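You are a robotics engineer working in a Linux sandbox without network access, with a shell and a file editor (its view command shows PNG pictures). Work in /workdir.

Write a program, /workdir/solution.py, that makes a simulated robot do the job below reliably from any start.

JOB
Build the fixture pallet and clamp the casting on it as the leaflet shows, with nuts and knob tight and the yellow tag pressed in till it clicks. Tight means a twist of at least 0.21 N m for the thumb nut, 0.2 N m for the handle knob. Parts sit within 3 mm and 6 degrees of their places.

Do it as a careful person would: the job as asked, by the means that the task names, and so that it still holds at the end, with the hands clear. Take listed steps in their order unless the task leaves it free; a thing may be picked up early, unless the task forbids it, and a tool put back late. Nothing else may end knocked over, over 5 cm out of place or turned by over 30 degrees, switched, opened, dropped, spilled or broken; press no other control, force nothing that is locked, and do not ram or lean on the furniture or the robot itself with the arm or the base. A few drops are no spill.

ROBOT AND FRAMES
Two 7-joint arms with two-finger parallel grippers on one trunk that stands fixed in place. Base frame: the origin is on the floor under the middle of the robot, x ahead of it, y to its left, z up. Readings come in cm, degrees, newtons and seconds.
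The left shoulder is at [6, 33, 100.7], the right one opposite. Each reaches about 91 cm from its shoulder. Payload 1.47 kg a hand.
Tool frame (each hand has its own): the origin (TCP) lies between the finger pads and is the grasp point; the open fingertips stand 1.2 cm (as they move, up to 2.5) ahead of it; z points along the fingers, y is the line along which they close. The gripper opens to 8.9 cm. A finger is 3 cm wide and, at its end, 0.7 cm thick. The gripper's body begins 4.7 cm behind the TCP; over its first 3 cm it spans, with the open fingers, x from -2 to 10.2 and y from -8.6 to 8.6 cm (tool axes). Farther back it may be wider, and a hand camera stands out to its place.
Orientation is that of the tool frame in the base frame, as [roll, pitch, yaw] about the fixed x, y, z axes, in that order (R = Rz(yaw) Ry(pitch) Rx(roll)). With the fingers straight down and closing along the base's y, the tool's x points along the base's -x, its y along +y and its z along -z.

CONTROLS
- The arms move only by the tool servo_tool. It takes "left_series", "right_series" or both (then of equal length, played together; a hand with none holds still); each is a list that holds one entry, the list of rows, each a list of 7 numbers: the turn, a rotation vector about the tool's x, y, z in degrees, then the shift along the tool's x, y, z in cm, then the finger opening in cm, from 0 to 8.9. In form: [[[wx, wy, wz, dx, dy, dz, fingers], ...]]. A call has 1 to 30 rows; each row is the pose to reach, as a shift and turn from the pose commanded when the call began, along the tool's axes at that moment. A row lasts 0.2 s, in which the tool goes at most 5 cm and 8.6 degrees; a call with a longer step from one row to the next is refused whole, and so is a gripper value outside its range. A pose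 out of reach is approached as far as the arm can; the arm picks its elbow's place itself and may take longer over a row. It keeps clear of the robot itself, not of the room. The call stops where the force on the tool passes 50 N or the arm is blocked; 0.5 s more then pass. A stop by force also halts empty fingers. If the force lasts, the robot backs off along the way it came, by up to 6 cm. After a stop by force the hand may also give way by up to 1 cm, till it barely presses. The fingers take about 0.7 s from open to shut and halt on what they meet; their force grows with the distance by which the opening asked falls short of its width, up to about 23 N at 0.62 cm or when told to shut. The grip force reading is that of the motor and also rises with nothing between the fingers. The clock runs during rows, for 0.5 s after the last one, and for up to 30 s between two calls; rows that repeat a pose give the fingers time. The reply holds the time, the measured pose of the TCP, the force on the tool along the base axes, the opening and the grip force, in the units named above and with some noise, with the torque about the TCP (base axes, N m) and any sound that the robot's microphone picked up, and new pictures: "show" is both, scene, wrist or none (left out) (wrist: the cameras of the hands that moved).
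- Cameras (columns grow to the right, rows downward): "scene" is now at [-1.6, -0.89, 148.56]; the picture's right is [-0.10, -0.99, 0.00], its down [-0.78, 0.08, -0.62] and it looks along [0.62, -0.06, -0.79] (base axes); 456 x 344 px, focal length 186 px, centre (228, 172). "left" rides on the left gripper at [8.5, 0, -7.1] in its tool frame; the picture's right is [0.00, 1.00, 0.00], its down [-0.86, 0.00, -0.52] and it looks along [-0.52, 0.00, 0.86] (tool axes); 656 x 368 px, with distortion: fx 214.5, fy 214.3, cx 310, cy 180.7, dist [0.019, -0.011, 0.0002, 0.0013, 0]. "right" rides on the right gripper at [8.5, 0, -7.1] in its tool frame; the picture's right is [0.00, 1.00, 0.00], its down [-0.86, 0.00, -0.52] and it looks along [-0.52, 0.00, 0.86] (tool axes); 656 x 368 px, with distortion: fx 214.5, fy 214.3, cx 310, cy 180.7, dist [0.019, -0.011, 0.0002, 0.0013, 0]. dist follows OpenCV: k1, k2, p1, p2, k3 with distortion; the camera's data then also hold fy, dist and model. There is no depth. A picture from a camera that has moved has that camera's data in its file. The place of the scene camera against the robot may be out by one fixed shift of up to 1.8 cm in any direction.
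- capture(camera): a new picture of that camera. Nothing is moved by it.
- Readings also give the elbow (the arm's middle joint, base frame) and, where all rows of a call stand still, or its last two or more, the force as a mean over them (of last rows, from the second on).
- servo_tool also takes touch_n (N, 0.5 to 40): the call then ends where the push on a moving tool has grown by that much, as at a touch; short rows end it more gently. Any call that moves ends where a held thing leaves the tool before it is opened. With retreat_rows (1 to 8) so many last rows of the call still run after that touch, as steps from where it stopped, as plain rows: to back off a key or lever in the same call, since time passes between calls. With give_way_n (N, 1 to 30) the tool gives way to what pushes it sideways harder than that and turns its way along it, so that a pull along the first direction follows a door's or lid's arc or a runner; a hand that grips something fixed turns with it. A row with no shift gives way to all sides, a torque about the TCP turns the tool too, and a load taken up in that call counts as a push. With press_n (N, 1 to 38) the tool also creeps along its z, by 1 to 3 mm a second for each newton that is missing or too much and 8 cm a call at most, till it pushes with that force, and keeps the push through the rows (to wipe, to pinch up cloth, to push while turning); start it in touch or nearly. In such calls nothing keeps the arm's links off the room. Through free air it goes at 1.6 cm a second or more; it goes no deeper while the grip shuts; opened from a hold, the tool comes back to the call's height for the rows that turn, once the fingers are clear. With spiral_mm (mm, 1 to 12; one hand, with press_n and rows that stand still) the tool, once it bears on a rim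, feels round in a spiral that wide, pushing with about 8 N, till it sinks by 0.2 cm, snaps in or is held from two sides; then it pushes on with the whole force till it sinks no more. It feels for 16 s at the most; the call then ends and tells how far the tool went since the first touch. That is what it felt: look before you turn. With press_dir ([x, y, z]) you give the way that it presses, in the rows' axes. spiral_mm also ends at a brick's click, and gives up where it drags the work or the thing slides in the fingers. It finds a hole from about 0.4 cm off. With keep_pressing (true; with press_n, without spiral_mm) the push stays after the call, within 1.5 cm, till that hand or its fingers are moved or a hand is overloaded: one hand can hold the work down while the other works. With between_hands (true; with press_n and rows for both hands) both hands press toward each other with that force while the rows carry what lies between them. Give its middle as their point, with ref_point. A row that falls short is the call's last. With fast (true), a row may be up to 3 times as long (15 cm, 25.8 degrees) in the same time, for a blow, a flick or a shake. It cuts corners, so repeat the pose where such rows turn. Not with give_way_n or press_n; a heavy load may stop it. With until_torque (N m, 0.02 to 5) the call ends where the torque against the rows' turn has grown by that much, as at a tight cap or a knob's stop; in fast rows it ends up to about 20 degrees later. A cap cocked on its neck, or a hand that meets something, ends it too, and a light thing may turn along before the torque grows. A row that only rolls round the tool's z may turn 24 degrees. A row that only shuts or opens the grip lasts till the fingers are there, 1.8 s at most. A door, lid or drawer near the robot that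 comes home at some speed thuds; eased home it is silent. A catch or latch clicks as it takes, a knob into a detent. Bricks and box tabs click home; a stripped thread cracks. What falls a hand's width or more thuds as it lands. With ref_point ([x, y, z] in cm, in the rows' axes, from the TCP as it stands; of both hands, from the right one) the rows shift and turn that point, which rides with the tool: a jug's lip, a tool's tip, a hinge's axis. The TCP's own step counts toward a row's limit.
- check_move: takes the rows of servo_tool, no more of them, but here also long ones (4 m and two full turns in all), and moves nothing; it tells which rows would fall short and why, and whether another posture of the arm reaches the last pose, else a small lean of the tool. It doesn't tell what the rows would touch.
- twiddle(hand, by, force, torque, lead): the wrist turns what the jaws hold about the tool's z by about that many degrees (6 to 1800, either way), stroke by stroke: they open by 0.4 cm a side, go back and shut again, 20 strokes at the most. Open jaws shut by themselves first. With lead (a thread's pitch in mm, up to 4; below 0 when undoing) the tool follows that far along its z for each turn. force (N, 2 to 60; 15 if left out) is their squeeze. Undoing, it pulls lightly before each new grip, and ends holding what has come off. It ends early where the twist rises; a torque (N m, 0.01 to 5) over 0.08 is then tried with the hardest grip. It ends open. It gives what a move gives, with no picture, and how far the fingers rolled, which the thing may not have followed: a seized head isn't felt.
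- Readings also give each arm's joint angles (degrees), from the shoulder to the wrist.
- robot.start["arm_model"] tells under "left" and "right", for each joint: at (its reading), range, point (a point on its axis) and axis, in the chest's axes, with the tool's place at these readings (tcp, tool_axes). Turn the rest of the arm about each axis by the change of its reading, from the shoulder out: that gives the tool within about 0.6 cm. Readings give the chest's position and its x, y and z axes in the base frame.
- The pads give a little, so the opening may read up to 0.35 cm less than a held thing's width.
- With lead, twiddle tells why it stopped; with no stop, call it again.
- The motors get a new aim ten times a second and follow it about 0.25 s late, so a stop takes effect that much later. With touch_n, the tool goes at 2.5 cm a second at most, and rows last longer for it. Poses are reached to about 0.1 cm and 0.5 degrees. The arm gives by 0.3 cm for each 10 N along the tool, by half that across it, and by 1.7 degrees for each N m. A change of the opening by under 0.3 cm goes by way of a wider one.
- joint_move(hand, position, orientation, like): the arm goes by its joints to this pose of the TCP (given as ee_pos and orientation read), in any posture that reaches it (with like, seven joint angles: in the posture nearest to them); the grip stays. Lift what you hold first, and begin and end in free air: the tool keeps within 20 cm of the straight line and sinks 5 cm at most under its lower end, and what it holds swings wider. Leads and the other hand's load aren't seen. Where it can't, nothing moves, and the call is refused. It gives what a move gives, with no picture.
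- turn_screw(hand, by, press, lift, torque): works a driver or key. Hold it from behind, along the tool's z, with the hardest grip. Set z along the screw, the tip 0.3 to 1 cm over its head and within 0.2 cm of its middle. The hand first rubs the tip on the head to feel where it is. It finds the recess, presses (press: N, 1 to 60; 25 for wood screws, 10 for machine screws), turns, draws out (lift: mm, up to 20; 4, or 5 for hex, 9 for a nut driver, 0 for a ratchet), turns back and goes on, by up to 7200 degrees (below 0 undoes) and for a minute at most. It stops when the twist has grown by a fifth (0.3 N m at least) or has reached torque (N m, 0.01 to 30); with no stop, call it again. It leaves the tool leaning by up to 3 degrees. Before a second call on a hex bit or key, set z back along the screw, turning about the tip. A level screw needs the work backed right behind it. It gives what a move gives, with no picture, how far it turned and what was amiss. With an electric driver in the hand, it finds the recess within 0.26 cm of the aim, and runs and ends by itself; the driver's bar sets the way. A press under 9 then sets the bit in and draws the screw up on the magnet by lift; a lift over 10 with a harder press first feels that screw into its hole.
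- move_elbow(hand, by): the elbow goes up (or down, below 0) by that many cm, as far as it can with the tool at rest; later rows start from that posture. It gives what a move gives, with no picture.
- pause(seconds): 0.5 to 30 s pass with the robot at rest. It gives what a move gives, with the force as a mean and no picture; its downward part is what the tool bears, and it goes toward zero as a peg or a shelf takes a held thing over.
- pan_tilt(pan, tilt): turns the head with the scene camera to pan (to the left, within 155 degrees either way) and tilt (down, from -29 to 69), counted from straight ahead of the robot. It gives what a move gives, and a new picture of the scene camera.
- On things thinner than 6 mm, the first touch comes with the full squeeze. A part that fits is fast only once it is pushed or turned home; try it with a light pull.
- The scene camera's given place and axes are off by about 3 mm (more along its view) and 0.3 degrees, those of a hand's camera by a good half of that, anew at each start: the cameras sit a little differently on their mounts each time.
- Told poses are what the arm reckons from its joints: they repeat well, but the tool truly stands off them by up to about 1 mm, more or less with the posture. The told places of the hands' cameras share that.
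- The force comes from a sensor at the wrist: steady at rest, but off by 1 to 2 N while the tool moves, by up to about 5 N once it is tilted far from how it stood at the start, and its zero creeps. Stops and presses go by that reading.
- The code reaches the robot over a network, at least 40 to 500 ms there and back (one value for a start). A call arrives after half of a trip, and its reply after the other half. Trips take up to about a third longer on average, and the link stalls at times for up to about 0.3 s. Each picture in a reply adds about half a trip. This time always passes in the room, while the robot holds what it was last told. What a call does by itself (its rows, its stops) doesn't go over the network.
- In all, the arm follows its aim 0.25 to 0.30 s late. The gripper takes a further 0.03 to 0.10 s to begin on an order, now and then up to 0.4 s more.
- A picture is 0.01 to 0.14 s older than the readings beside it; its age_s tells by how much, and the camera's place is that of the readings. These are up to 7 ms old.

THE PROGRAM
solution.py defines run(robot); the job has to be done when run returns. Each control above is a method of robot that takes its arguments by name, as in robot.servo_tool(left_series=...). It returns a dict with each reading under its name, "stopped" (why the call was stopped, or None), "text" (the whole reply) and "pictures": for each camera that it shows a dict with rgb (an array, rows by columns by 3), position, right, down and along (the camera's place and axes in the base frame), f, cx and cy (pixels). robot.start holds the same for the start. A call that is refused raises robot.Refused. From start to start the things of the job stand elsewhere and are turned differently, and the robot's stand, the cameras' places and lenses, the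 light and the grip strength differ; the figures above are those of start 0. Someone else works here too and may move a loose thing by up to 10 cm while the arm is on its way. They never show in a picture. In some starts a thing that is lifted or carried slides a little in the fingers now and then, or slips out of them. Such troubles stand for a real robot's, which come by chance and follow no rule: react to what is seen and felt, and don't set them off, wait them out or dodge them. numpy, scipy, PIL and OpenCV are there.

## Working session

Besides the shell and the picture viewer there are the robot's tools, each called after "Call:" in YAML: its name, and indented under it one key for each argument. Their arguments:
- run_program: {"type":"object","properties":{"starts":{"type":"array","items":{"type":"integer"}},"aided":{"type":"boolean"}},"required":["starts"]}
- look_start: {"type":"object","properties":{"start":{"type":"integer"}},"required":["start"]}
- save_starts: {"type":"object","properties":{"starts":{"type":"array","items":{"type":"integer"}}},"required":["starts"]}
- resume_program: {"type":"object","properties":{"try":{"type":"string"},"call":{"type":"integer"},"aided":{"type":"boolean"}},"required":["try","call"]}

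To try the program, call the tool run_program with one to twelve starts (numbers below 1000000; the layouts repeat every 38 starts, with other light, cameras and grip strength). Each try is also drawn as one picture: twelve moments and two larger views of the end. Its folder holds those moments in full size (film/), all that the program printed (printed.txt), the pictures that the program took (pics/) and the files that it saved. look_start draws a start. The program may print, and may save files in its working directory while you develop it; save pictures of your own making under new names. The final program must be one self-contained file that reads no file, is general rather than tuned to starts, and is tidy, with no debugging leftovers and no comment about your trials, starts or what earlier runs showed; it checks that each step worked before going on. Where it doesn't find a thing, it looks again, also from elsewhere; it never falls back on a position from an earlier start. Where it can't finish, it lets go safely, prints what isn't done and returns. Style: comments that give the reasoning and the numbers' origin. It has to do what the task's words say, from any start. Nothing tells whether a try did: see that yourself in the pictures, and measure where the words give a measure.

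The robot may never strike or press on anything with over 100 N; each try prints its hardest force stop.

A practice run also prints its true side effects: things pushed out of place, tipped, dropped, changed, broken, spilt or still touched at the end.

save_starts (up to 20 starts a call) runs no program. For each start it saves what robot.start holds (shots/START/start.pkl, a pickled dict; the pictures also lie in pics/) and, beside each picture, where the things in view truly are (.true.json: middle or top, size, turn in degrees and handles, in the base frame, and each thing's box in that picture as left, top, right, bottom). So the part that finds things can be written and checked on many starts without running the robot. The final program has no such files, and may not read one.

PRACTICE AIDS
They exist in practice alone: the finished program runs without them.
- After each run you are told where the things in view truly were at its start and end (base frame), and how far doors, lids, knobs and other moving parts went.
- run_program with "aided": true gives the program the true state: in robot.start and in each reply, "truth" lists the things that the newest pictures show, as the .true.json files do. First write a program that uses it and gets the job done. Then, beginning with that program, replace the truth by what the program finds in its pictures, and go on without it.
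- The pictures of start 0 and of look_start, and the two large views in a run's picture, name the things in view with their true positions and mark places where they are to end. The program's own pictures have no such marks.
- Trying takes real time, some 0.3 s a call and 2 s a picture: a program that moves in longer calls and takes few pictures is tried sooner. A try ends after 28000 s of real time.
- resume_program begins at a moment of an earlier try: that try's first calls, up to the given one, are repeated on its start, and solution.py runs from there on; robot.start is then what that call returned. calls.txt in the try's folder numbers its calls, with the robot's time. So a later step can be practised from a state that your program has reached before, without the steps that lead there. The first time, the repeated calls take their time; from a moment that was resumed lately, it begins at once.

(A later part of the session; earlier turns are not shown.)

```bash
cd /workdir && cat src/5_find.py src/6_arm.py
```

```text
# ---------------------------------------------------------------- the table and what lies on it

# The studs in the pallet's frame: x, y and the height of the tip over the plate.
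CENTRE_STUD, HANDLE_STUD = np.array([0, 0, 8.45]), np.array([-15.2, 0, 2.75])
CLAMP_STUDS = np.array([[9.5, 7.55, 11.55], [-9.5, -7.55, 11.55]])
DOWELS = np.array([[-15.2, 3.2, 0.9], [-15.2, -3.2, 0.9]])
TONGUE = -0.3           # the top of the pallet's tongue against the plate
CELL = 0.2              # of the height map

UPRIGHT, LYING, ON_SIDE, INVERTED = np.eye(3), turn(Y * 90), turn(X * 90), turn(X * 180)
# How each part can rest: its axes, and the turn about the vertical after which it looks the same (0: any turn).
RESTS = {
    POST: [(UPRIGHT, 0), (LYING, 360), (INVERTED, 0)],
    TAG: [(UPRIGHT, 0), (INVERTED, 0), (LYING, 360)],
    DATUM: [(UPRIGHT, 0), (LYING, 360)],
    PILLAR: [(UPRIGHT, 0), (LYING, 180)],
    SPIGOT: [(UPRIGHT, 0), (INVERTED, 0)],
    NUT: [(UPRIGHT, 0), (LYING, 360), (INVERTED, 0)],
    BLOCK: [(UPRIGHT, 180), (ON_SIDE, 180)],
    KNOB: [(UPRIGHT, 0), (INVERTED, 0), (LYING, 360)],
    SLEEVE: [(UPRIGHT, 0), (LYING, 180)],
    CASTING: [(UPRIGHT, 36)],
    FINGER: [(UPRIGHT, 360), (ON_SIDE, 360)],
    WASHER: [(UPRIGHT, 0)],
}


# The merit that a part usually exceeds when it is fitted in the right attitude.
SURE = {POST: 0.5, TAG: 0.55, DATUM: 0.5, PILLAR: 0.7, SPIGOT: 0.65, NUT: 0.58, BLOCK: 0.6, KNOB: 0.42, SLEEVE: 0.55,
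        CASTING: 0.65, FINGER: 0.62, WASHER: 0.7}
INVENTORY = [POST] * 4 + [NUT] * 3 + [SLEEVE, FINGER, WASHER] * 2 + [TAG, DATUM, PILLAR, SPIGOT, BLOCK, KNOB, CASTING]


class Thing:
    def __init__(self, shape, T=None, merit=0.0):
        self.shape, self.pose, self.merit = shape, T, merit
        self.leaning = self.checked = self.placed = False

    @property
    def place(self):
        return self.pose[:3, 3]


class World:
    """What is known of the table: the pallet, the rack, the leaflet and the parts."""

    def __init__(self, pallet):
        self.pallet, self.rack, self.leaflet = pallet, None, None
        self.things = [Thing(shape) for shape in INVENTORY]

    def on_pallet(self, point):
        return apply(self.pallet, [point])[0]

    def others(self, thing=None):
        return [other for other in self.things if other.pose is not None and other is not thing]

    def on_rack(self, places):
        return apply(self.rack, np.pad(places, ((0, 0), (0, 1))))

    def on_table(self, points, margin=0):
        """The table runs from 24.5 before the pallet's middle and 60 to either side; the leaflet closes it off."""
        x, y, _ = np.moveaxis(apply(inverse(self.pallet), points), -1, 0)
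        inside = (x > margin - 24.5) & (x < 32) & (abs(y) < 60 - margin)
        if self.leaflet is not None:
            q = apply(inverse(self.leaflet), points)
            inside &= (q[..., 2] > margin) | (abs(q[..., 1]) > 21 + margin)
        return inside

    def floor(self, points):
        """The height of the table, rack or pallet under points."""
        x, y, _ = np.moveaxis(apply(inverse(self.pallet), points), -1, 0)
        height = np.where((abs(x) < 12.5) & (abs(y) < 8.75), PLATE,
                          np.where((abs(x + 15) < 2.7) & (abs(y) < 4.6), PLATE + TONGUE, TABLE))
        if self.rack is not None:
            q = apply(inverse(self.rack), points)
            height = np.where((abs(q[..., 0]) < 15.5) & (abs(q[..., 1]) < 13.5), TABLE + 1.6, height)
        return height

    def gap(self, shape, poses):
        """How far the part hangs over what is under it (below 0: sinks in). Stems and washers may be in the rack."""
        points = apply(poses, shape.surface[::2] * (0.9, 0.9, 1))
        gap = (points[..., 2] - self.floor(points)).min(-1)
        if self.rack is not None:
            local = apply(inverse(self.rack), poses[:, :3, 3])[:, None, :2]
            upright = poses[:, 2, 2] > 0.97
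            if shape in (POST, TAG, DATUM):
                gap += (shape.solids[0][1] - shape.low) * (upright & (np.linalg.norm(local - RACK_HOLES, axis=2).min(1) < 0.6))
            if shape is WASHER:     # the pins have a collar 0.8 high
                gap -= 0.8 * (np.linalg.norm(local - RACK_PINS, axis=2).min(1) < 0.6)
        return gap

    def settled(self, shape, poses):
        return pose(poses[:, :3, 3] - np.outer(self.gap(shape, poses), Z), poses[:, :3, :3])

    def find_rack(self, views):
        places = grid(span(-25, 25, 2), span(-55, 55, 2), [TABLE + 0.8 - PLATE])
        poses = self.pallet @ pose(places)
        start = poses[match(RACK, poses, views, 3, 4)[1].argmax()]
        start, _ = fit(RACK, start, views, (2, 2, 0, 0, 0, 5))
        self.rack, score = fit(RACK, start, views, (0.4, 0.4, 0, 0, 0, 1.5))
        if score < 0.25:
            self.rack = None
        return self.rack is not None

    def find_leaflet(self, views, scene):
        """It stands behind the pallet, leaning back by 30 degrees; the head sees all of it, the hands its foot."""
        sheet = spin(Y, -60) @ pose((15.9, 0, 0))
        starts = grid(span(12, 34, 1), span(-36, 36, 1.5), span(-20, 20, 4))
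        poses = self.pallet @ pose(np.c_[starts[:, :2], np.full(len(starts), TABLE - PLATE)],
                                   turn(np.outer(starts[:, 2], Z))) @ sheet
        best = poses[np.argsort(-merit(LEAFLET, poses, [scene], 1.5, 2))[:200]]
        start = best[merit(LEAFLET, best, views + [scene], 3, 2).argmax()]
        self.leaflet, score = fit(LEAFLET, start, views + [scene], (1, 1.2, 0, 0, 0, 3), rounds=9)
        return score

    def studs(self):
        return apply(self.pallet, np.vstack([CENTRE_STUD, HANDLE_STUD, CLAMP_STUDS, DOWELS]))

    def heights(self, without=()):
        """A map of the top of everything; cell (i, j) lies at x = i CELL, y = j CELL - 100."""
        top = np.full((int(130 / CELL), int(200 / CELL)), TABLE, np.float32)

        def cover(points, height):
            outline = cv2.convexHull(np.round((points[:, 1::-1] + (100, 0)) / CELL).astype(np.int32))
            x, y, w, h = cv2.boundingRect(outline)
            patch = top[max(y, 0):y + h, max(x, 0):x + w]
            mask = np.zeros(patch.shape, np.uint8)
            if mask.size:
                cv2.fillConvexPoly(mask, outline - np.int32([max(x, 0), max(y, 0)]), 1)
                patch[mask > 0] = np.maximum(patch[mask > 0], height)

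        cover(apply(self.pallet, grid((-12.5, 12.5), (-8.75, 8.75), [0])), PLATE)
        cover(apply(self.pallet, grid((-17.7, 0), (-4.6, 4.6), [0])), PLATE + TONGUE)
        cover(apply(self.pallet, grid((-18.5, 15), (-10, 10), [0])), TABLE + 1.8)      # the rail under it
        for sign in (1, -1):        # what stands on the neighbouring tables
            cover(apply(self.pallet, grid((-25, 50), (70 * sign, 80 * sign), [0])), TABLE + 22)
        for x, y, z in self.studs():
            cover(circle(0.4, 0, 8, x, y), z)
        if self.rack is not None:
            cover(apply(self.rack, grid((-15.5, 15.5), (-13.5, 13.5), [0])), TABLE + 1.6)
            for x, y in RACK_PINS:
                cover(apply(self.rack, circle(0.4, 0, 8, x, y)), TABLE + (2.9 if x < 0 else 5.0))
        if self.leaflet is not None:
            for up in span(-15.5, 15.5, 1.0):       # in strips, with 0.5 to spare and the stand behind
                strip = apply(self.leaflet, grid([up], (-21.5, 21.5), [0.5]))
                cover(np.vstack([strip, strip + 12 * unit(self.leaflet[:3, 0] * (1, 1, 0))]), strip[0, 2] + 0.9)
        for thing in self.things:
            if thing.pose is None or thing in without:
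                continue
            if thing.shape is CASTING:
                for a in range(0, 360, 6):
                    cover(apply(thing.pose @ spin(Z, a), grid((9.0, 10.1), (-0.6, 0.6), [1.7])), thing.place[2] + 1.7)
                for x, y, _ in LUGS:
                    cover(apply(thing.pose, circle(0.65, 1.7, 8, x, y)), thing.place[2] + 1.7)
                cover(apply(thing.pose, circle(9.1, 0, 40)), thing.place[2] - 0.4)
                continue
            for size, low, high in thing.shape.solids + ([(0.87, 1, 2.7)] if thing.shape.ball else []):
                points = apply(thing.pose, grid((-size[0], size[0]), (-size[1], size[1]), (low, high)) if np.ndim(size)
                               else np.vstack([circle(size, low, 16), circle(size, high, 16)]))
                cover(points, points[:, 2].max())
        return top

    def hide(self, views, others):
        """Marks in the views what the tall ones among the other parts cover."""
        bodies = [apply(thing.pose, thing.shape.surface[::3]) for thing in others if thing.shape is not CASTING]
        bodies = [points for points in bodies if points[:, 2].max() > TABLE + 4]
        for view in views:
            view.hide(bodies)

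    def possible(self, shape, poses, others):
        """Which poses lie on the table and clear of the studs, of the other parts and of the rack's and pallet's sides."""
        points = apply(poses, shape.inside[::2])
        clear = self.on_table(points, 0.3) & (points[..., 2] > self.floor(points) - 0.1)
        for other in others:
            if np.linalg.norm(poses[:, :3, 3] - other.place, axis=1).min() < shape.radius + other.shape.radius + 1:
                local = apply(inverse(other.pose), points)
                clear &= ~other.shape.holds(local, 0.15)
                if other.shape is CASTING:      # something may have fallen into it, but not into its wall
                    clear &= (abs(np.hypot(local[..., 0], local[..., 1]) - 9.6) > 1.3) | (local[..., 2] < -3)
        pins = self.studs()[:4, :2]
        if self.rack is not None and shape not in (WASHER, SLEEVE):
            pins = np.vstack([pins, self.on_rack(RACK_PINS)[:, :2]])
        apart_by = np.linalg.norm(poses[:, None, :2, 3] - pins, axis=2).min(1)
        return clear.all(1) & ((apart_by > 0.9) | (poses[:, 2, 3] > PLATE + 3))

    def refine(self, shape, start, views, slack=0.4, leaning=False):
        """Fits a part near start: resting as it is there or, if leaning, in any attitude that touches the floor."""
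        views = nearest(views, start[:3, 3])
        if not views:
            return start, -1.0
        swing = np.degrees(slack / shape.radius) * 1.2
        if leaning:
            return fit(shape, start, views, (slack, slack, slack, swing, swing, 0 if shape.round else swing),
                       start[:3, :3], rounds=9, cost=lambda T: 0.4 * np.maximum(abs(self.gap(shape, T)) - 0.15, 0))
        still = shape.round and abs(start[2, 2]) > 0.99
        for _ in range(2):      # once more if it turns out to stand on something else
            T, score = fit(shape, start, views, (slack, slack, 0, 0, 0, 0 if still else swing))
            start = self.settled(shape, T[None])[0]
            if abs(start[2, 3] - T[2, 3]) < 0.1:
                return T, score
        return T, score - 0.1

    def sure(self, thing):
        """Whether a thing fits well, and is not a small one so near an edge that it may be leaning on it."""
        edge = np.ptp(self.floor(apply(thing.pose, thing.shape.surface * 1.35))) > 0.5
        return thing.merit > SURE[thing.shape] and not (edge and thing.shape in (NUT, TAG, FINGER))

    def lean(self, thing, views):
        """Tries whether a part that fits poorly at rest fits better leaning, as against the rack's edge."""
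        shape = thing.shape
        views = nearest(views, thing.place)
        poses = pose(thing.place + RANDOM.normal(0, 0.5, (2500, 3)), Rotation.random(2500, RANDOM).as_matrix())
        poses = self.settled(shape, poses)
        poses = poses[np.argsort(-merit(shape, poses, views, 1.5, 2))]
        starts = [thing.pose] + list(poses[:3])
        T, score = max((self.refine(shape, start, views, 0.3, True) for start in starts), key=lambda r: r[1])
        # Chance alone gains a little from a slight lean.
        if score > thing.merit + (0.15 if abs(T[2, :3] if shape is FINGER else T[2, 2]).max() > 0.97 else 0.05):
            thing.pose, thing.merit, thing.leaning = T, score - 0.05, True

    def search(self, shape, views, others, near=None, radius=14, rests=None, count=3):
        """Candidates for a part, best first, from a sweep over the ways it can rest at every free place."""
        step = 1.0 if shape.radius > 4 and shape.colour != 'steel' else 0.6
        places = apply(self.pallet, grid(span(-25, 32, step), span(-60, 60, step), [TABLE - PLATE]))
        places = places[self.on_table(places) & (near is None or np.linalg.norm(places[:, :2] - near[:2], axis=1) < radius)]
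        places[:, 2] = self.floor(places)
        found = []
        for axes, period in rests or RESTS[shape]:
            middles = places - Z * (shape.surface @ axes.T)[:, 2].min()
            if self.rack is not None and axes is UPRIGHT and shape in (WASHER, SLEEVE, POST, TAG, DATUM):
                fixtures = self.on_rack(RACK_PINS if shape in (WASHER, SLEEVE) else RACK_HOLES)
                middles = np.vstack([middles, self.settled(shape, pose(fixtures))[:, :3, 3]])
            yaws = turn(np.outer(np.arange(0, period or 1, min(20, 50 / shape.radius)), Z)) @ axes
            # Of a standing steel part only the top shows well.
            spots = middles + Z * (shape.high if shape.colour == 'steel' and not period else 0)
            poses = pose(middles[promising(shape, spots, views, 1500 if period > 40 else 5000)][:, None], yaws[:1])
            if shape is CASTING:    # its rings tell where it is; only then do the lugs tell its turn
                poses = poses[np.argsort(-merit(shape, poses[:, 0], views, 3, 4))[:20]]
            poses = pose(poses[..., :3, 3], yaws).reshape(-1, 4, 4)
            poses = poses[self.possible(shape, poses, others)] if len(poses) else poses
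            if not len(poses):
                continue
            poses = poses[np.argsort(-merit(shape, poses, views, 3, 4))[:1500]]
            poses = poses[np.argsort(-merit(shape, poses, views, 1.5, 2))]
            for _ in range(count):
                if len(poses):
                    thing = Thing(shape, *self.refine(shape, poses[0], views))
                    if period == 360 and thing.merit > 0.2:     # the sweep is too coarse to tell the ends apart
                        other = Thing(shape, *self.refine(shape, end_for_end(shape, thing.pose), views))
                        thing = max(thing, other, key=lambda t: t.merit)
                    if self.possible(shape, thing.pose[None], others)[0]:
                        found.append(thing)
                    poses = poses[np.linalg.norm(poses[:, :2, 3] - poses[0, :2, 3], axis=1) > 1.5]
        return sorted(found, key=lambda thing: -thing.merit)

    def identify(self, wanted, views, near=None, radius=14):
        """Gives poses to the wanted things, as far as the views show them.

        Parts that are easily told go first, since each takes its place from the rest. Standing posts hide much,
        so they come early; lying ones are hard to see and come late.
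        """
        for thing in wanted:
            thing.pose, thing.merit, thing.checked = None, 0.0, False
        order = [CASTING], [BLOCK], [SPIGOT], [PILLAR], [SLEEVE], [WASHER], [DATUM], [POST], [FINGER], [NUT, TAG], [POST], [KNOB]
        for i, kinds in enumerate(order):
            early = kinds in order[i + 1:]
            group = [thing for thing in wanted if thing.shape in kinds and thing.pose is None]
            if not group:
                continue
            others = self.others()
            shapes = [shape for shape in kinds if any(thing.shape is shape for thing in group)]
            self.hide(views, others)
            found = []
            for stage in ['upright'] + ([] if early else ['fallen', 'leaning']):
                for shape in shapes:
                    rests = RESTS[shape][:1] if stage == 'upright' else RESTS[shape][1:]
                    if stage != 'leaning' and rests:
                        found += self.search(shape, views, others, near, radius, rests, len(group) + 2)
                if stage == 'leaning':
                    for thing in apart(found)[:len(group) + 1]:
                        if thing.shape in (PILLAR, FINGER, NUT, TAG, WASHER, DATUM) and thing.merit > -0.1 and not self.sure(thing):
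                            for twin in [Thing(shape, thing.pose, -1.0) for shape in shapes if shape is not thing.shape] + [thing]:
                                self.lean(twin, views)
                                found.append(twin)
                best = apart(found, [thing.shape for thing in group])
                if sum(map(self.sure, best)) == len(group):
                    break
            for thing in group:
                mine = next((t for t in best if t.shape is thing.shape and t.merit > (0.9 if early else 0.45) * SURE[t.shape]), None)
                if mine:
                    best.remove(mine)
                    thing.pose, thing.merit, thing.leaning = mine.pose, mine.merit, mine.leaning


def apart(candidates, shapes=None):
    """The best candidates that don't overlap; with shapes, one for each entry at the most."""
    kept, shapes = [], shapes and list(shapes)
    for thing in sorted(candidates, key=lambda t: -t.merit / SURE[t.shape]):
        inside = apply(thing.pose, np.vstack([thing.shape.inside, [0, 0, 0]]))
        if (shapes is None or thing.shape in shapes) and \
                not any(k.shape.holds(apply(inverse(k.pose), inside), 0.2).mean() > 0.2 for k in kept):
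            kept.append(thing)
            if shapes is not None:
                shapes.remove(thing.shape)
    return kept


def end_for_end(shape, T):
    """The same lying part with its ends swapped, its main body staying where it is."""
    middle = pose(Z * np.mean(shape.solids[0][1:]))
    body = T @ middle
    return pose(body[:3, 3], turn(Z * 180) @ body[:3, :3]) @ inverse(middle)


def nearest(views, place, count=4):
    return sorted((v for v in views if v.sees(place)[0]), key=lambda v: np.linalg.norm(v.eye - place))[:count]


def promising(shape, middles, views, count):
    """Indices of the middles that are worth a closer look: of the part's colour, with edges round about."""
    sums = np.zeros((3, len(middles)))
    for view in views:
        shown = np.flatnonzero(view.sees(middles))
        if len(shown):
            u, v, _ = view.project(middles[shown])
            sums[:, shown] += sample(view.around(shape.colour), u[None], v[None])[0].T
    colour, busy = sums[:2] / (sums[2] + 0.01)
    if shape.radius > 4.2 and shape.colour == 'light':
        return np.flatnonzero(sums[2] > 0.5)
    order = np.argsort(-busy * colour)[:count]
    return order[colour[order] > 0.2]



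# ---------------------------------------------------------------- the arms

SHOULDERS = {'left': np.array([6, 33, 100.7]), 'right': np.array([6, -33, 100.7])}
DOWN = np.diag([-1., 1., -1.])      # the tool pointing straight down
OPEN = 8.9


class Mishap(Exception):
    """Something went wrong that looking again and another try may mend."""


def posture(side, T):
    """For tool poses, with the elbow up: the wrist's distance from the shoulder, its bend and its roll.

    The lengths are those of robot.start['arm_model']: upper arm 35.1, forearm 29.8 (cranked by 12.7 degrees),
    and the tool 24.7 ahead of the wrist and 7.6 beside it.
    """
    z = T[..., :3, 2]
    flange = T[..., :3, 3] - 24.7 * z - SHOULDERS[side]
    beside = unit((flange + 20 * z) * (1, 1, 0))
    for _ in range(6):
        wrist = flange - 7.6 * beside
        distance = np.linalg.norm(wrist, axis=-1, keepdims=True)
        corner = np.arccos(np.clip((35.1 ** 2 + distance ** 2 - 29.8 ** 2) / (2 * 35.1 * distance), -1, 1))
        slope = np.arcsin(wrist[..., 2:] / distance) - corner - np.radians(12.7)
        forearm = unit(wrist * (1, 1, 0)) * np.cos(slope) + Z * np.sin(slope)
        beside = unit(forearm - np.sum(forearm * z, -1, keepdims=True) * z)
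    return distance[..., 0], angle(forearm, z), bearing(np.einsum('...i,...ij->...j', beside, T[..., :3, :3]))


def strain(side, T):
    """0 for easy tool poses, rising towards the stretched arm, the straight wrist and the roll's stops; inf beyond."""
    distance, bend, roll = posture(side, T)
    behind = T[..., 0, 3] - 24.7 * T[..., 0, 2]      # how far the wrist stays from the trunk
    possible = (distance < 63) & (distance > 17) & (bend > 18) & (bend < 150) & (abs(roll) < 166) & (behind > 20)
    cost = 1.5 * ramp(distance, 58, 63) ** 2 + ramp(-bend, -38, -18) ** 2 + 0.5 * ramp(abs(roll), 130, 166) ** 2 \
        + ramp(-distance, -24, -17) + ramp(-behind, -26, -20)
    return np.where(possible, cost, np.inf)


def reaching(side, place, lean, roll):
    """Tool axes that lean outwards from the shoulder; at a roll of 0 the camera is on the far side."""
    outwards = bearing(place - SHOULDERS[side])
    return turn(Z * outwards) @ turn(np.multiply.outer(lean, -Y)) @ turn(np.multiply.outer(np.add(roll, 180), Z)) @ DOWN


def raised(T, by):
    return pose(T[..., :3, 3] + np.multiply.outer(by, Z), T[..., :3, :3])


def difference(a, b):
    """The distance and the angle between poses."""
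    cosine = (np.sum(a[..., :3, :3] * b[..., :3, :3], (-1, -2)) - 1) / 2
    return np.linalg.norm(a[..., :3, 3] - b[..., :3, 3], axis=-1), np.degrees(np.arccos(np.clip(cosine, -1, 1)))


def paced(waypoints, step=4.5, swing=8.0, ease=True):
    """One pose a row along the waypoints, at most step and swing apart; with ease it starts and ends slowly."""
    waypoints = np.array(waypoints)
    distance, turned = difference(waypoints[:-1], waypoints[1:])
    times = np.r_[0, np.cumsum(np.maximum(distance / step, turned / swing) + 1e-6)]
    shares = np.ones(int(np.ceil(times[-1] + (1.2 if ease and times[-1] > 0.4 else 0))))
    shares[[0, -1]] = 0.4 if ease else 1
    when = np.minimum(np.cumsum(shares) / shares.sum() * times[-1], times[-1])
    places = np.transpose([np.interp(when, times, waypoints[:, i, 3]) for i in range(3)])
    return pose(places, Slerp(times, Rotation.from_matrix(waypoints[:, :3, :3]))(when).as_matrix())


def follow(paths, **options):
    """Moves arms together, each along its poses, in as few calls as the limits on rows allow."""
    length = max(map(len, paths.values()))
    paths = {arm: np.concatenate([path, path[[-1] * (length - len(path))]]) for arm, path in paths.items()}
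    show, done = options.pop('show', 'none'), 0
    while done < length:
        rows = {arm: arm.rows(path[done:done + 30]) for arm, path in paths.items()}
        # Towards half a turn, rotation vectors run faster than the tool turns.
        steps = np.max([np.linalg.norm(np.diff(r[:, :3], axis=0), axis=1) for r in rows.values()], 0)
        count = 1 + np.argmax(np.r_[steps, 9] > 8.5)
        reply = next(iter(paths)).robot.servo_tool(
            **{arm.side + '_series': [r[:count].tolist()] for arm, r in rows.items()},
            show=show if done + count == length else 'none', **options)
        for arm, path in paths.items():
            arm.read(reply)
            if not reply['stopped']:
                arm.aim = path[done + count - 1]
            elif 'touch_n' in options or 'until_torque' in options:     # the aim stays on the way, as far as the tool got
                way = paced([arm.aim, *path[done:done + count]], 0.02, 0.3, False)
                arm.aim = way[np.dot((1, 0.03), difference(way, arm.at)).argmin()]
            else:
                arm.aim = arm.at
        if reply['stopped']:
            break
        done += count
    return reply


class Arm:
    """at is the tool's measured pose and aim the pose last asked for; they differ where the tool bears on something."""

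    def __init__(self, robot, side):
        self.robot, self.side = robot, side
        self.mount, self.error = np.eye(4), np.zeros(3)     # from the calibration
        self.opening = OPEN
        self.held = self.hold = self.width = None           # the thing in the hand, its pose in the tool frame, the gap
        self.heard = ''
        self.read(robot.start)
        self.aim = self.at

    def read(self, reply):
        place, orientation, self.force, self.torque, self.gap, joints = (
            np.array(reply[f'{self.side}_{name}'], float)
            for name in ('ee_pos', 'orientation', 'force', 'torque', 'finger_gap', 'joint angles'))
        self.at = pose(place - self.error, Rotation.from_euler('xyz', orientation, degrees=True).as_matrix())
        self.roll = joints[6] if self.side == 'left' else -joints[6]
        self.reply = reply
        self.heard += ' '.join(line for line in reply['text'].lower().splitlines() if line.startswith('heard'))

    def rows(self, poses):
        local = inverse(self.aim) @ poses
        return np.c_[turn_of(local[:, :3, :3]), local[:, :3, 3], np.full(len(poses), self.opening)]

    def view(self):
        """The picture of the last reply, or a new one."""
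        pictures = self.reply.get('pictures') or {}
        picture = pictures.get(self.side) or self.robot.capture(camera=self.side)['pictures'][self.side]
        view = View(picture, self.mount, float(self.gap))
        view.told[:3, 3] -= self.error
        return view

    def way_to(self, goal):
        """Poses about 2 cm apart from here to goal, turning the way round that the wrist's stops allow."""
        ends = np.array([self.at, goal])
        leans = align(-Z, ends[:, :3, 2])
        yaws = bearing((turn(-leans) @ ends[:, :3, :3] @ DOWN)[:, :, 0])
        swept = np.diff(bearing(ends[:, :3, 3] - SHOULDERS[self.side]))[0] + posture(self.side, goal)[2] - self.roll
        yaws[1] = yaws[0] + swept + wrap(yaws[1] - yaws[0] - swept)
        t = np.linspace(0, 1, 2 + int(max(difference(*ends)[0] / 2, abs(yaws[1] - yaws[0]) / 6, difference(*ends)[1] / 4)))
        mix = np.c_[1 - t, t]
        return pose(mix @ ends[:, :3, 3], turn(mix @ leans) @ turn(np.outer(mix @ yaws, Z)) @ DOWN)

    def line(self, goal, step=3.0, swing=8.0, **options):
        """Straight to goal, starting from the pose last asked for. Tells whether it was stopped."""
        return bool(follow({self: paced([self.aim, goal], step, swing, 'touch_n' not in options)}, **options)['stopped'])

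    def settle(self, goal):
        """In free air: brings the measured pose to goal. The servo scatters by 0.06 cm, so finer tries gain nothing."""
        for within in (0.05, 0.14, 0.2):
            distance, turned = difference(self.at, goal)
            self.aim = self.at
            if distance < within and turned < 7 * within:
                return
            if self.line(goal, 1.5, 4.0):
                raise Mishap(f'the {self.side} hand met something')
        if difference(self.at, goal)[0] > 0.25:
            raise Mishap(f'the {self.side} arm does not get there')

    def grip(self, opening, **options):
        self.opening = opening
        follow({self: np.array([self.aim])}, **options)

    def lower(self, height, force=5, step=0.3):
        """Lowers the tool to that height or till it bears on something; returns how far above the height it stays.

        The moving sensor gives false touches, and a chamfer first feels like a stop. So it goes on, from where it
        was pushed aside to, for as long as it gains depth.
        """
        for tries in range(8):
            before = self.at[2, 3]
            place = self.at[:2, 3] if tries else self.aim[:2, 3]
            stopped = self.line(pose((*place, height - 0.08), self.aim[:3, :3]), step, touch_n=force)
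            if not stopped or self.at[2, 3] < height + 0.1 or before - self.at[2, 3] < 0.06:
                break
        return self.at[2, 3] - height

    def swivel(self, middle, degrees, sink=0.0, pace=24.0, **options):
        """Turns the tool clockwise about the vertical through middle. Returns how far it got, and whether it was stopped."""
        start = self.aim
        if angle(start[:3, 2], -Z) < 0.7 and np.linalg.norm((start[:3, 3] - middle)[:2]) < 0.02 and not sink:
            # Rows that only roll may be three times as long as others.
            angles, roll = np.linspace(0, degrees, 1 + int(np.ceil(abs(degrees) / pace)))[1:], self.roll
            rows = [[0, 0, float(a), 0, 0, 0, self.opening] for a in angles]
            self.read(self.robot.servo_tool(**{self.side + '_series': [rows]}, **options))
            turned = roll - self.roll if self.reply['stopped'] else degrees
            self.aim = start @ spin(Z, turned)
        else:
            shares = np.linspace(0, 1, 1 + int(np.ceil(abs(degrees) / min(pace, 8))))[1:]
            path = pose(middle - np.outer(shares, sink * Z)) @ spin(Z, -degrees * shares) @ pose(-middle) @ start
            follow({self: path}, **options)
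            turned = degrees * shares[difference(path, self.aim)[1].argmin()]
        return turned, bool(self.reply['stopped'])
```

```bash
cd /workdir && cat src/7_plan.py
```

```text
# ---------------------------------------------------------------- ways to hold and move a part

RIM = spin(Z, 18) @ pose((9.55, 0, 0)) @ spin(Z, -90)      # the casting's wall midway between two lugs, y pointing out
# Where the pads may press: a frame whose y is the closing line, the width there, and the stretch along its z.
HANDLES = {
    POST: [(pose(), 2.1, -1.7, 3.3)],
    TAG: [(pose(), 2.4, -0.25, 0.85)],
    DATUM: [(pose(), 1.8, -1.6, -0.1)],
    PILLAR: [(pose(), 3.55, -2.3, 2.3)],
    SPIGOT: [(pose(), 3.4, 0.25, 1.45), (pose(), 7.9, -1.45, -0.3)],
    NUT: [(pose(), 2.75, -0.2, 0.8)],
    BLOCK: [(pose(), 4.8, -1.1, 1.1)],
    KNOB: [(pose(), 2.7, -0.2, 1.15)],
    SLEEVE: [(pose(), 1.8, -4.45, 4.45)],
    CASTING: [(RIM, 1.6, -0.6, 1.7), (RIM @ spin(Z, 180), 1.6, -0.6, 1.7)],
    FINGER: [(spin(Z, a), 4.8 if a % 180 else 1.8, -0.5, 0.5) for a in (0, 90, 180, 270)],
    WASHER: [(pose(), 2.3, -0.25, 0.25)],
}
REVERSIBLE = (PILLAR, SLEEVE, WASHER, FINGER, BLOCK)       # the same either way up
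SAGGING = RIM @ spin(X, -17) @ inverse(RIM)     # the casting hangs down by about 17 degrees from a grip on its rim
CLEARANCE = 0.35    # between each open pad and the part, at the least; twice that where there is room
HOP = 2.5           # what it costs to put a part down and grip it anew, against a cost of about 1 for an awkward pose
SIDES = list(SHOULDERS)


@functools.cache
def hand_points(width, opening, step=2.6):
    """Points on the hand as it closes from opening to width: on the pads' edges, and step apart on the rest."""
    boxes = np.array([gripper_boxes(opening), gripper_boxes(width)])
    boxes = np.stack([boxes[:, :, 0].min(0), boxes[:, :, 1].max(0)], 1)
    pads = [p[(np.isclose(p, low) | np.isclose(p, high)).sum(1) > 1]
            for low, high in boxes[[0, 1, 2, 5, 6, 7]] for p in [box_points(low, high, 0.8)]]
    rest = [box_points(low, high, step * (1.3 if high[2] < -14 else 1)) for low, high in boxes[[3, 4, *range(8, len(boxes))]]]
    return [np.vstack(points).astype(np.float32) for points in (pads, rest)]


@functools.cache
def grips(shape):
    """All useful tool poses in the part's frame, with the width gripped and a cost that falls as the hold gets firmer.

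    The tool may be pitched about the closing line, and the pads may sit off the middle to get by a neighbour.
    """
    poses, widths, costs = [], [], []
    for frame, width, low, high in HANDLES[shape]:
        tip, half = fingertip(width), (high - low) / 2
        pitches = [0] if shape is CASTING else np.arange(-90, 91, 15) if shape in REVERSIBLE else np.arange(-180, 180, 15)
        asides = [0] if shape is CASTING else np.arange(-3, 4) * 0.6 if half > 2 else np.arange(-2, 3) * 0.5
        pitch, aside, depth = grid(pitches, asides, np.arange(min(0.1, 1.5 - half), max(1.4, half), 0.3 if half > 1 else 0.2)).T
        T = pose(Z * (low + half), turn(np.outer(pitch, Y)) @ DOWN) @ pose(np.c_[aside, 0 * aside, depth - tip])
        x, _, z = np.moveaxis(apply(inverse(T), np.outer(span(low, high, 0.05), Z)), -1, 0)
        inward = np.minimum.reduce([tip - z, 4.3 - tip + z, 1.6 - abs(x), 0.7 * (1.2 + tip - z - abs(x))])
        touching, safely = ((inward > margin).mean(1) * 2 * half for margin in (0.05, 0.4))
        T = frame @ T
        free = ~shape.holds(apply(T, np.vstack(hand_points(width + 0.5, width + 0.5))), 0.1).any(1)
        good = (touching >= min(1.3 * half, 1.6)) & (free | (shape is CASTING))
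        poses += list(T[good])
        widths += [width] * good.sum()
        costs += list((2.4 * np.maximum(1 - (touching + safely) / 2 / min(2 * half, 3.4), 0) ** 1.5 + 0.35 * abs(aside))[good])
    return np.array(poses), np.array(widths), np.array(costs)


def variants(shape, T):
    """The poses in which the part looks the same as at T. For a tilted round part one of them has its y level."""
    if shape.round:
        level = np.cross(Z, T[:3, 2]) if abs(T[2, 2]) < 0.9999 else np.cross(T[:3, 2], X)
        T = pose(T[:3, 3], np.transpose([np.cross(unit(level), T[:3, 2]), unit(level), T[:3, 2]]))
    poses = T @ spin(Z, np.arange(0, 360, 15 if shape.round else RESTS[shape][0][1]))
    return np.concatenate([poses, poses @ spin(X, 180)]) if shape in REVERSIBLE else poses


class Obstacles:
    """A height map. What clears it at a pose also clears it all the way straight up."""

    def __init__(self, heights):
        self.heights, self.widened = heights, {}

    def top(self, points, width):
        """The highest thing within width of each point."""
        if width not in self.widened:
            disc = cv2.getStructuringElement(cv2.MORPH_ELLIPSE, (2 * round(width / CELL) + 1,) * 2)
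            self.widened[width] = cv2.dilate(self.heights, disc).ravel()
        i, j = (points[..., 0] / CELL + 0.5).astype(np.int32), (points[..., 1] / CELL + 100 / CELL + 0.5).astype(np.int32)
        return self.widened[width].take(i * self.heights.shape[1] + j, mode='clip')

    def room(self, tools, points, width):
        points = apply(tools.astype(np.float32), points)
        return (points[..., 2] - self.top(points, width)).min(-1)

    def cost(self, tools, width):
        """0 where the hand has room to spare, more where it is tight, inf where it would touch."""
        cost = np.zeros(len(tools))
        pads, coarse = hand_points(width, width + 2 * CLEARANCE)
        fine = hand_points(width, width + 2 * CLEARANCE, 1.3)[1]
        # The room asked for sideways also bridges the gaps between the points.
        for few, spare, many, beside, below in ((pads, 0.8, pads, 0.2, 0.12), (coarse, 2.0, fine, 0.6, 0.4)):
            for chunk in np.array_split(np.flatnonzero(np.isfinite(cost)), len(cost) // 1000 + 1):
                tight = chunk[self.room(tools[chunk], few, spare) < below + 0.08]
                cost[tight] += np.where(self.room(tools[tight], few, beside) < below, np.inf, 0.4)
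                tight = tight[np.isfinite(cost[tight])] if many is not few else tight[:0]
                cost[tight[self.room(tools[tight], many, beside) < below]] = np.inf
        return cost

    def lifts(self, tools, opening, load=None):
        """By how much each pose has to rise for the hand and its load to travel freely.

        That is 2 cm clear all round, and always over a standing sleeve, in case something was moved unseen.
        """
        points = np.vstack(hand_points(opening, opening) + ([] if load is None else [load]))
        points = apply(tools, points)
        return np.maximum(np.maximum(self.top(points, 2.4), TABLE + 9) + 2 - points[..., 2], 0).max(-1)


def handling(shape, poses, obstacles, lift, usable=True):
    """What it costs [arm, pose, grip] to have the hand on a part at each of the poses, and lift higher up."""
    holds, widths, _ = grips(shape)
    upright, askew = -poses[:, 2, :3] @ holds[:, :3, 2].T, abs(poses[:, 2, :3] @ holds[:, :3, 1].T)
    # The hand comes straight down with a finger on either side, so the closing line has to be about level.
    p, g = np.nonzero((upright > np.cos(np.radians(62))) & (askew < 0.36) & usable)
    tools = poses[p] @ holds[g]
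    cost = np.array([np.maximum(strain(side, tools), strain(side, raised(tools, lift))) for side in SIDES])
    cost += 0.7 * (angle(tools[:, :3, 2], -Z) / 45) ** 1.5 + 3 * askew[p, g]
    for width in set(widths):
        some = np.flatnonzero(np.isfinite(cost).any(0) & (widths[g] == width))
        cost[:, some] += obstacles.cost(tools[some], width)
    table = np.full((2, len(poses), len(holds)), np.inf, np.float32)
    table[:, p, g] = cost
    return table


def room_to_turn(table):
    """For a table over a round part's variants: through how many of them each hold can go on clockwise."""
    free = np.isfinite(table)
    return np.cumprod([np.roll(free, k, 1) for k in range(table.shape[1])], 0).sum(0) - 1


class Plan:
    """One pick and place: which hand takes which thing how, and where it puts it."""

    def __init__(self, cost, thing, side, start, grip, goal, final):
        holds, widths, _ = grips(thing.shape)
        self.cost, self.thing, self.side, self.goal, self.final = cost, thing, side, goal, final
        self.grasp, self.hold, self.width = start @ holds[grip], inverse(holds[grip]), widths[grip]


class Planner:
    """Finds the cheapest way to bring a part to a seat, if need be by way of free spots where it is gripped anew."""

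    def __init__(self, world, arms, shape, seat, lift, screwed=False):
        self.world, self.arms, self.shape = world, arms, shape
        self.seat, self.lift, self.screwed = seat, lift, screwed
        if seat is not None:
            self.goals = variants(shape, seat)
            # The casting is level only if the hand leans by as much as it sags.
            sag = SAGGING if shape is CASTING else np.eye(4)
            self.at_goal = handling(shape, self.goals @ sag, Obstacles(world.heights()), lift)
            if screwed:     # the thread has to catch before the fingers can let go
                room = room_to_turn(self.at_goal)
                self.at_goal += np.where(room < 4, np.inf, 1.5 * np.maximum(1 - room / 16, 0))

    def at_start(self, thing):
        starts = variants(self.shape, thing.pose)
        table = handling(self.shape, starts, Obstacles(self.world.heights([thing])), 11)
        for k, side in enumerate(SIDES):    # other things being equal, the hand stays as it is
            p, g = np.nonzero(np.isfinite(table[k]))
            distance, turned = difference(starts[p] @ grips(self.shape)[0][g], self.arms[side].at)
            table[k, p, g] += 0.3 * ramp(turned, 0, 60) + turned / 900 + distance / 300
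        return starts, table + grips(self.shape)[2]

    def direct(self, thing):
        starts, table = self.at_start(thing)
        # A nut that was found leaning may sit askew in the fingers, and would then not take the thread.
        total = table + self.at_goal.min(1, keepdims=True) + (2 * HOP if thing.leaning and self.screwed else 0)
        k, p, g = np.unravel_index(total.argmin(), total.shape)
        return Plan(total.min(), thing, SIDES[k], starts[p], g, self.goals[self.at_goal[k, :, g].argmin()], True)

    def spots(self, thing, count=7):
        """Free level places for the part, spread out, that are easy for both arms."""
        world, obstacles = self.world, Obstacles(self.world.heights([thing]))
        places = apply(world.pallet, grid(span(-22, 15, 1.5), span(-50, 50, 1.5), [0]))
        places[:, 2] = world.floor(places)
        size = round(self.shape.radius + 0.8, 1)
        rims = places[:, None] + circle(size, 0, 8)
        good = world.on_table(places, size + 2) & (places[:, 2] < PLATE - 1) & (np.ptp(world.floor(rims), axis=1) < 0.1)
        good &= obstacles.top(places, size) < places[:, 2] + 0.1
        if world.rack is not None:
            good &= np.linalg.norm(places[:, None, :2] - world.on_rack(RACK_HOLES)[:, :2], axis=2).min(1) > size + 0.5
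        if thing.pose is not None and self.seat is None:
            good &= np.linalg.norm(places - thing.place, axis=1) > 10
        places = places[good]
        away = np.array([np.linalg.norm((places - shoulder)[:, :2], axis=1) for shoulder in SHOULDERS.values()])
        cost = ramp(away.max(0), 60, 90) * 3 + ramp(-away.min(0), -36, -24)
        cost += sum(0.4 * (obstacles.top(places, width) > places[:, 2] + 2) for width in (4.0, 6.0))
        chosen = []
        while len(chosen) < count and np.isfinite(cost).any():
            chosen.append(places[cost.argmin()])
            cost[np.linalg.norm(places - chosen[-1], axis=1) < 7] = np.inf
        return chosen, obstacles

    def roundabout(self, thing):
        """The first move of the best way with up to two stops; without a seat, just a move to a free spot."""
        shape, grip_costs = self.shape, grips(self.shape)[2]
        starts, table = self.at_start(thing)
        spots, obstacles = self.spots(thing)
        rests = [UPRIGHT] if shape not in (SLEEVE, POST, DATUM) or thing.pose[2, 2] > 0.9 else []
        if abs(thing.pose[2, 2]) < 0.9 or (thing.pose[2, 2] < 0 and shape not in REVERSIBLE) or shape in (POST, DATUM, SLEEVE):
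            rests += [turn(Z * yaw) @ LYING for yaw in range(0, 360, 45) if shape.round and shape not in (SPIGOT, WASHER)]
        stops = [variants(shape, raised(pose(spot, axes), -(shape.surface @ axes.T)[:, 2].min())) for spot in spots for axes in rests]
        if not stops or not np.isfinite(table).any():
            return Plan(np.inf, thing, SIDES[0], starts[0], 0, None, False)
        to_go = self.at_goal.min(1) if self.seat is not None else np.full((2, len(grip_costs)), np.inf)
        usable = np.isfinite(table).any((0, 1)) | np.isfinite(to_go).any(0)
        usable &= grip_costs <= np.percentile(grip_costs[usable], 60) + 0.2
        at_stops = handling(shape, np.concatenate(stops), obstacles, 11, usable).reshape(2, len(stops), len(starts), -1)
        best = at_stops.min(2)
        # Standing on a thin stem is shaky.
        extra = HOP + np.array([1.5 * (shape in (POST, DATUM, SLEEVE) and stop[0, 2, 2] > 0.9) for stop in stops])
        values = extra + (best + (to_go + grip_costs)[:, None]).min((0, 2)) if self.seat is not None else extra
        onward = (best + values[:, None]).min(1)
        values = np.minimum(values, extra + (best + (onward + grip_costs)[:, None]).min((0, 2)))
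        onward = best + values[:, None]
        total = table + onward.min(1, keepdims=True)
        k, p, g = np.unravel_index(total.argmin(), total.shape)
        stop = onward[k, :, g].argmin()
        return Plan(total.min(), thing, SIDES[k], starts[p], g, stops[stop][at_stops[k, stop, :, g].argmin()], False)

    def best(self, things):
        plans = [self.direct(thing) for thing in things] if self.seat is not None else []
        if min([plan.cost for plan in plans] + [np.inf]) > HOP + 2:
            plans += [self.roundabout(thing) for thing in things]
        return min(plans, key=lambda plan: plan.cost)
```

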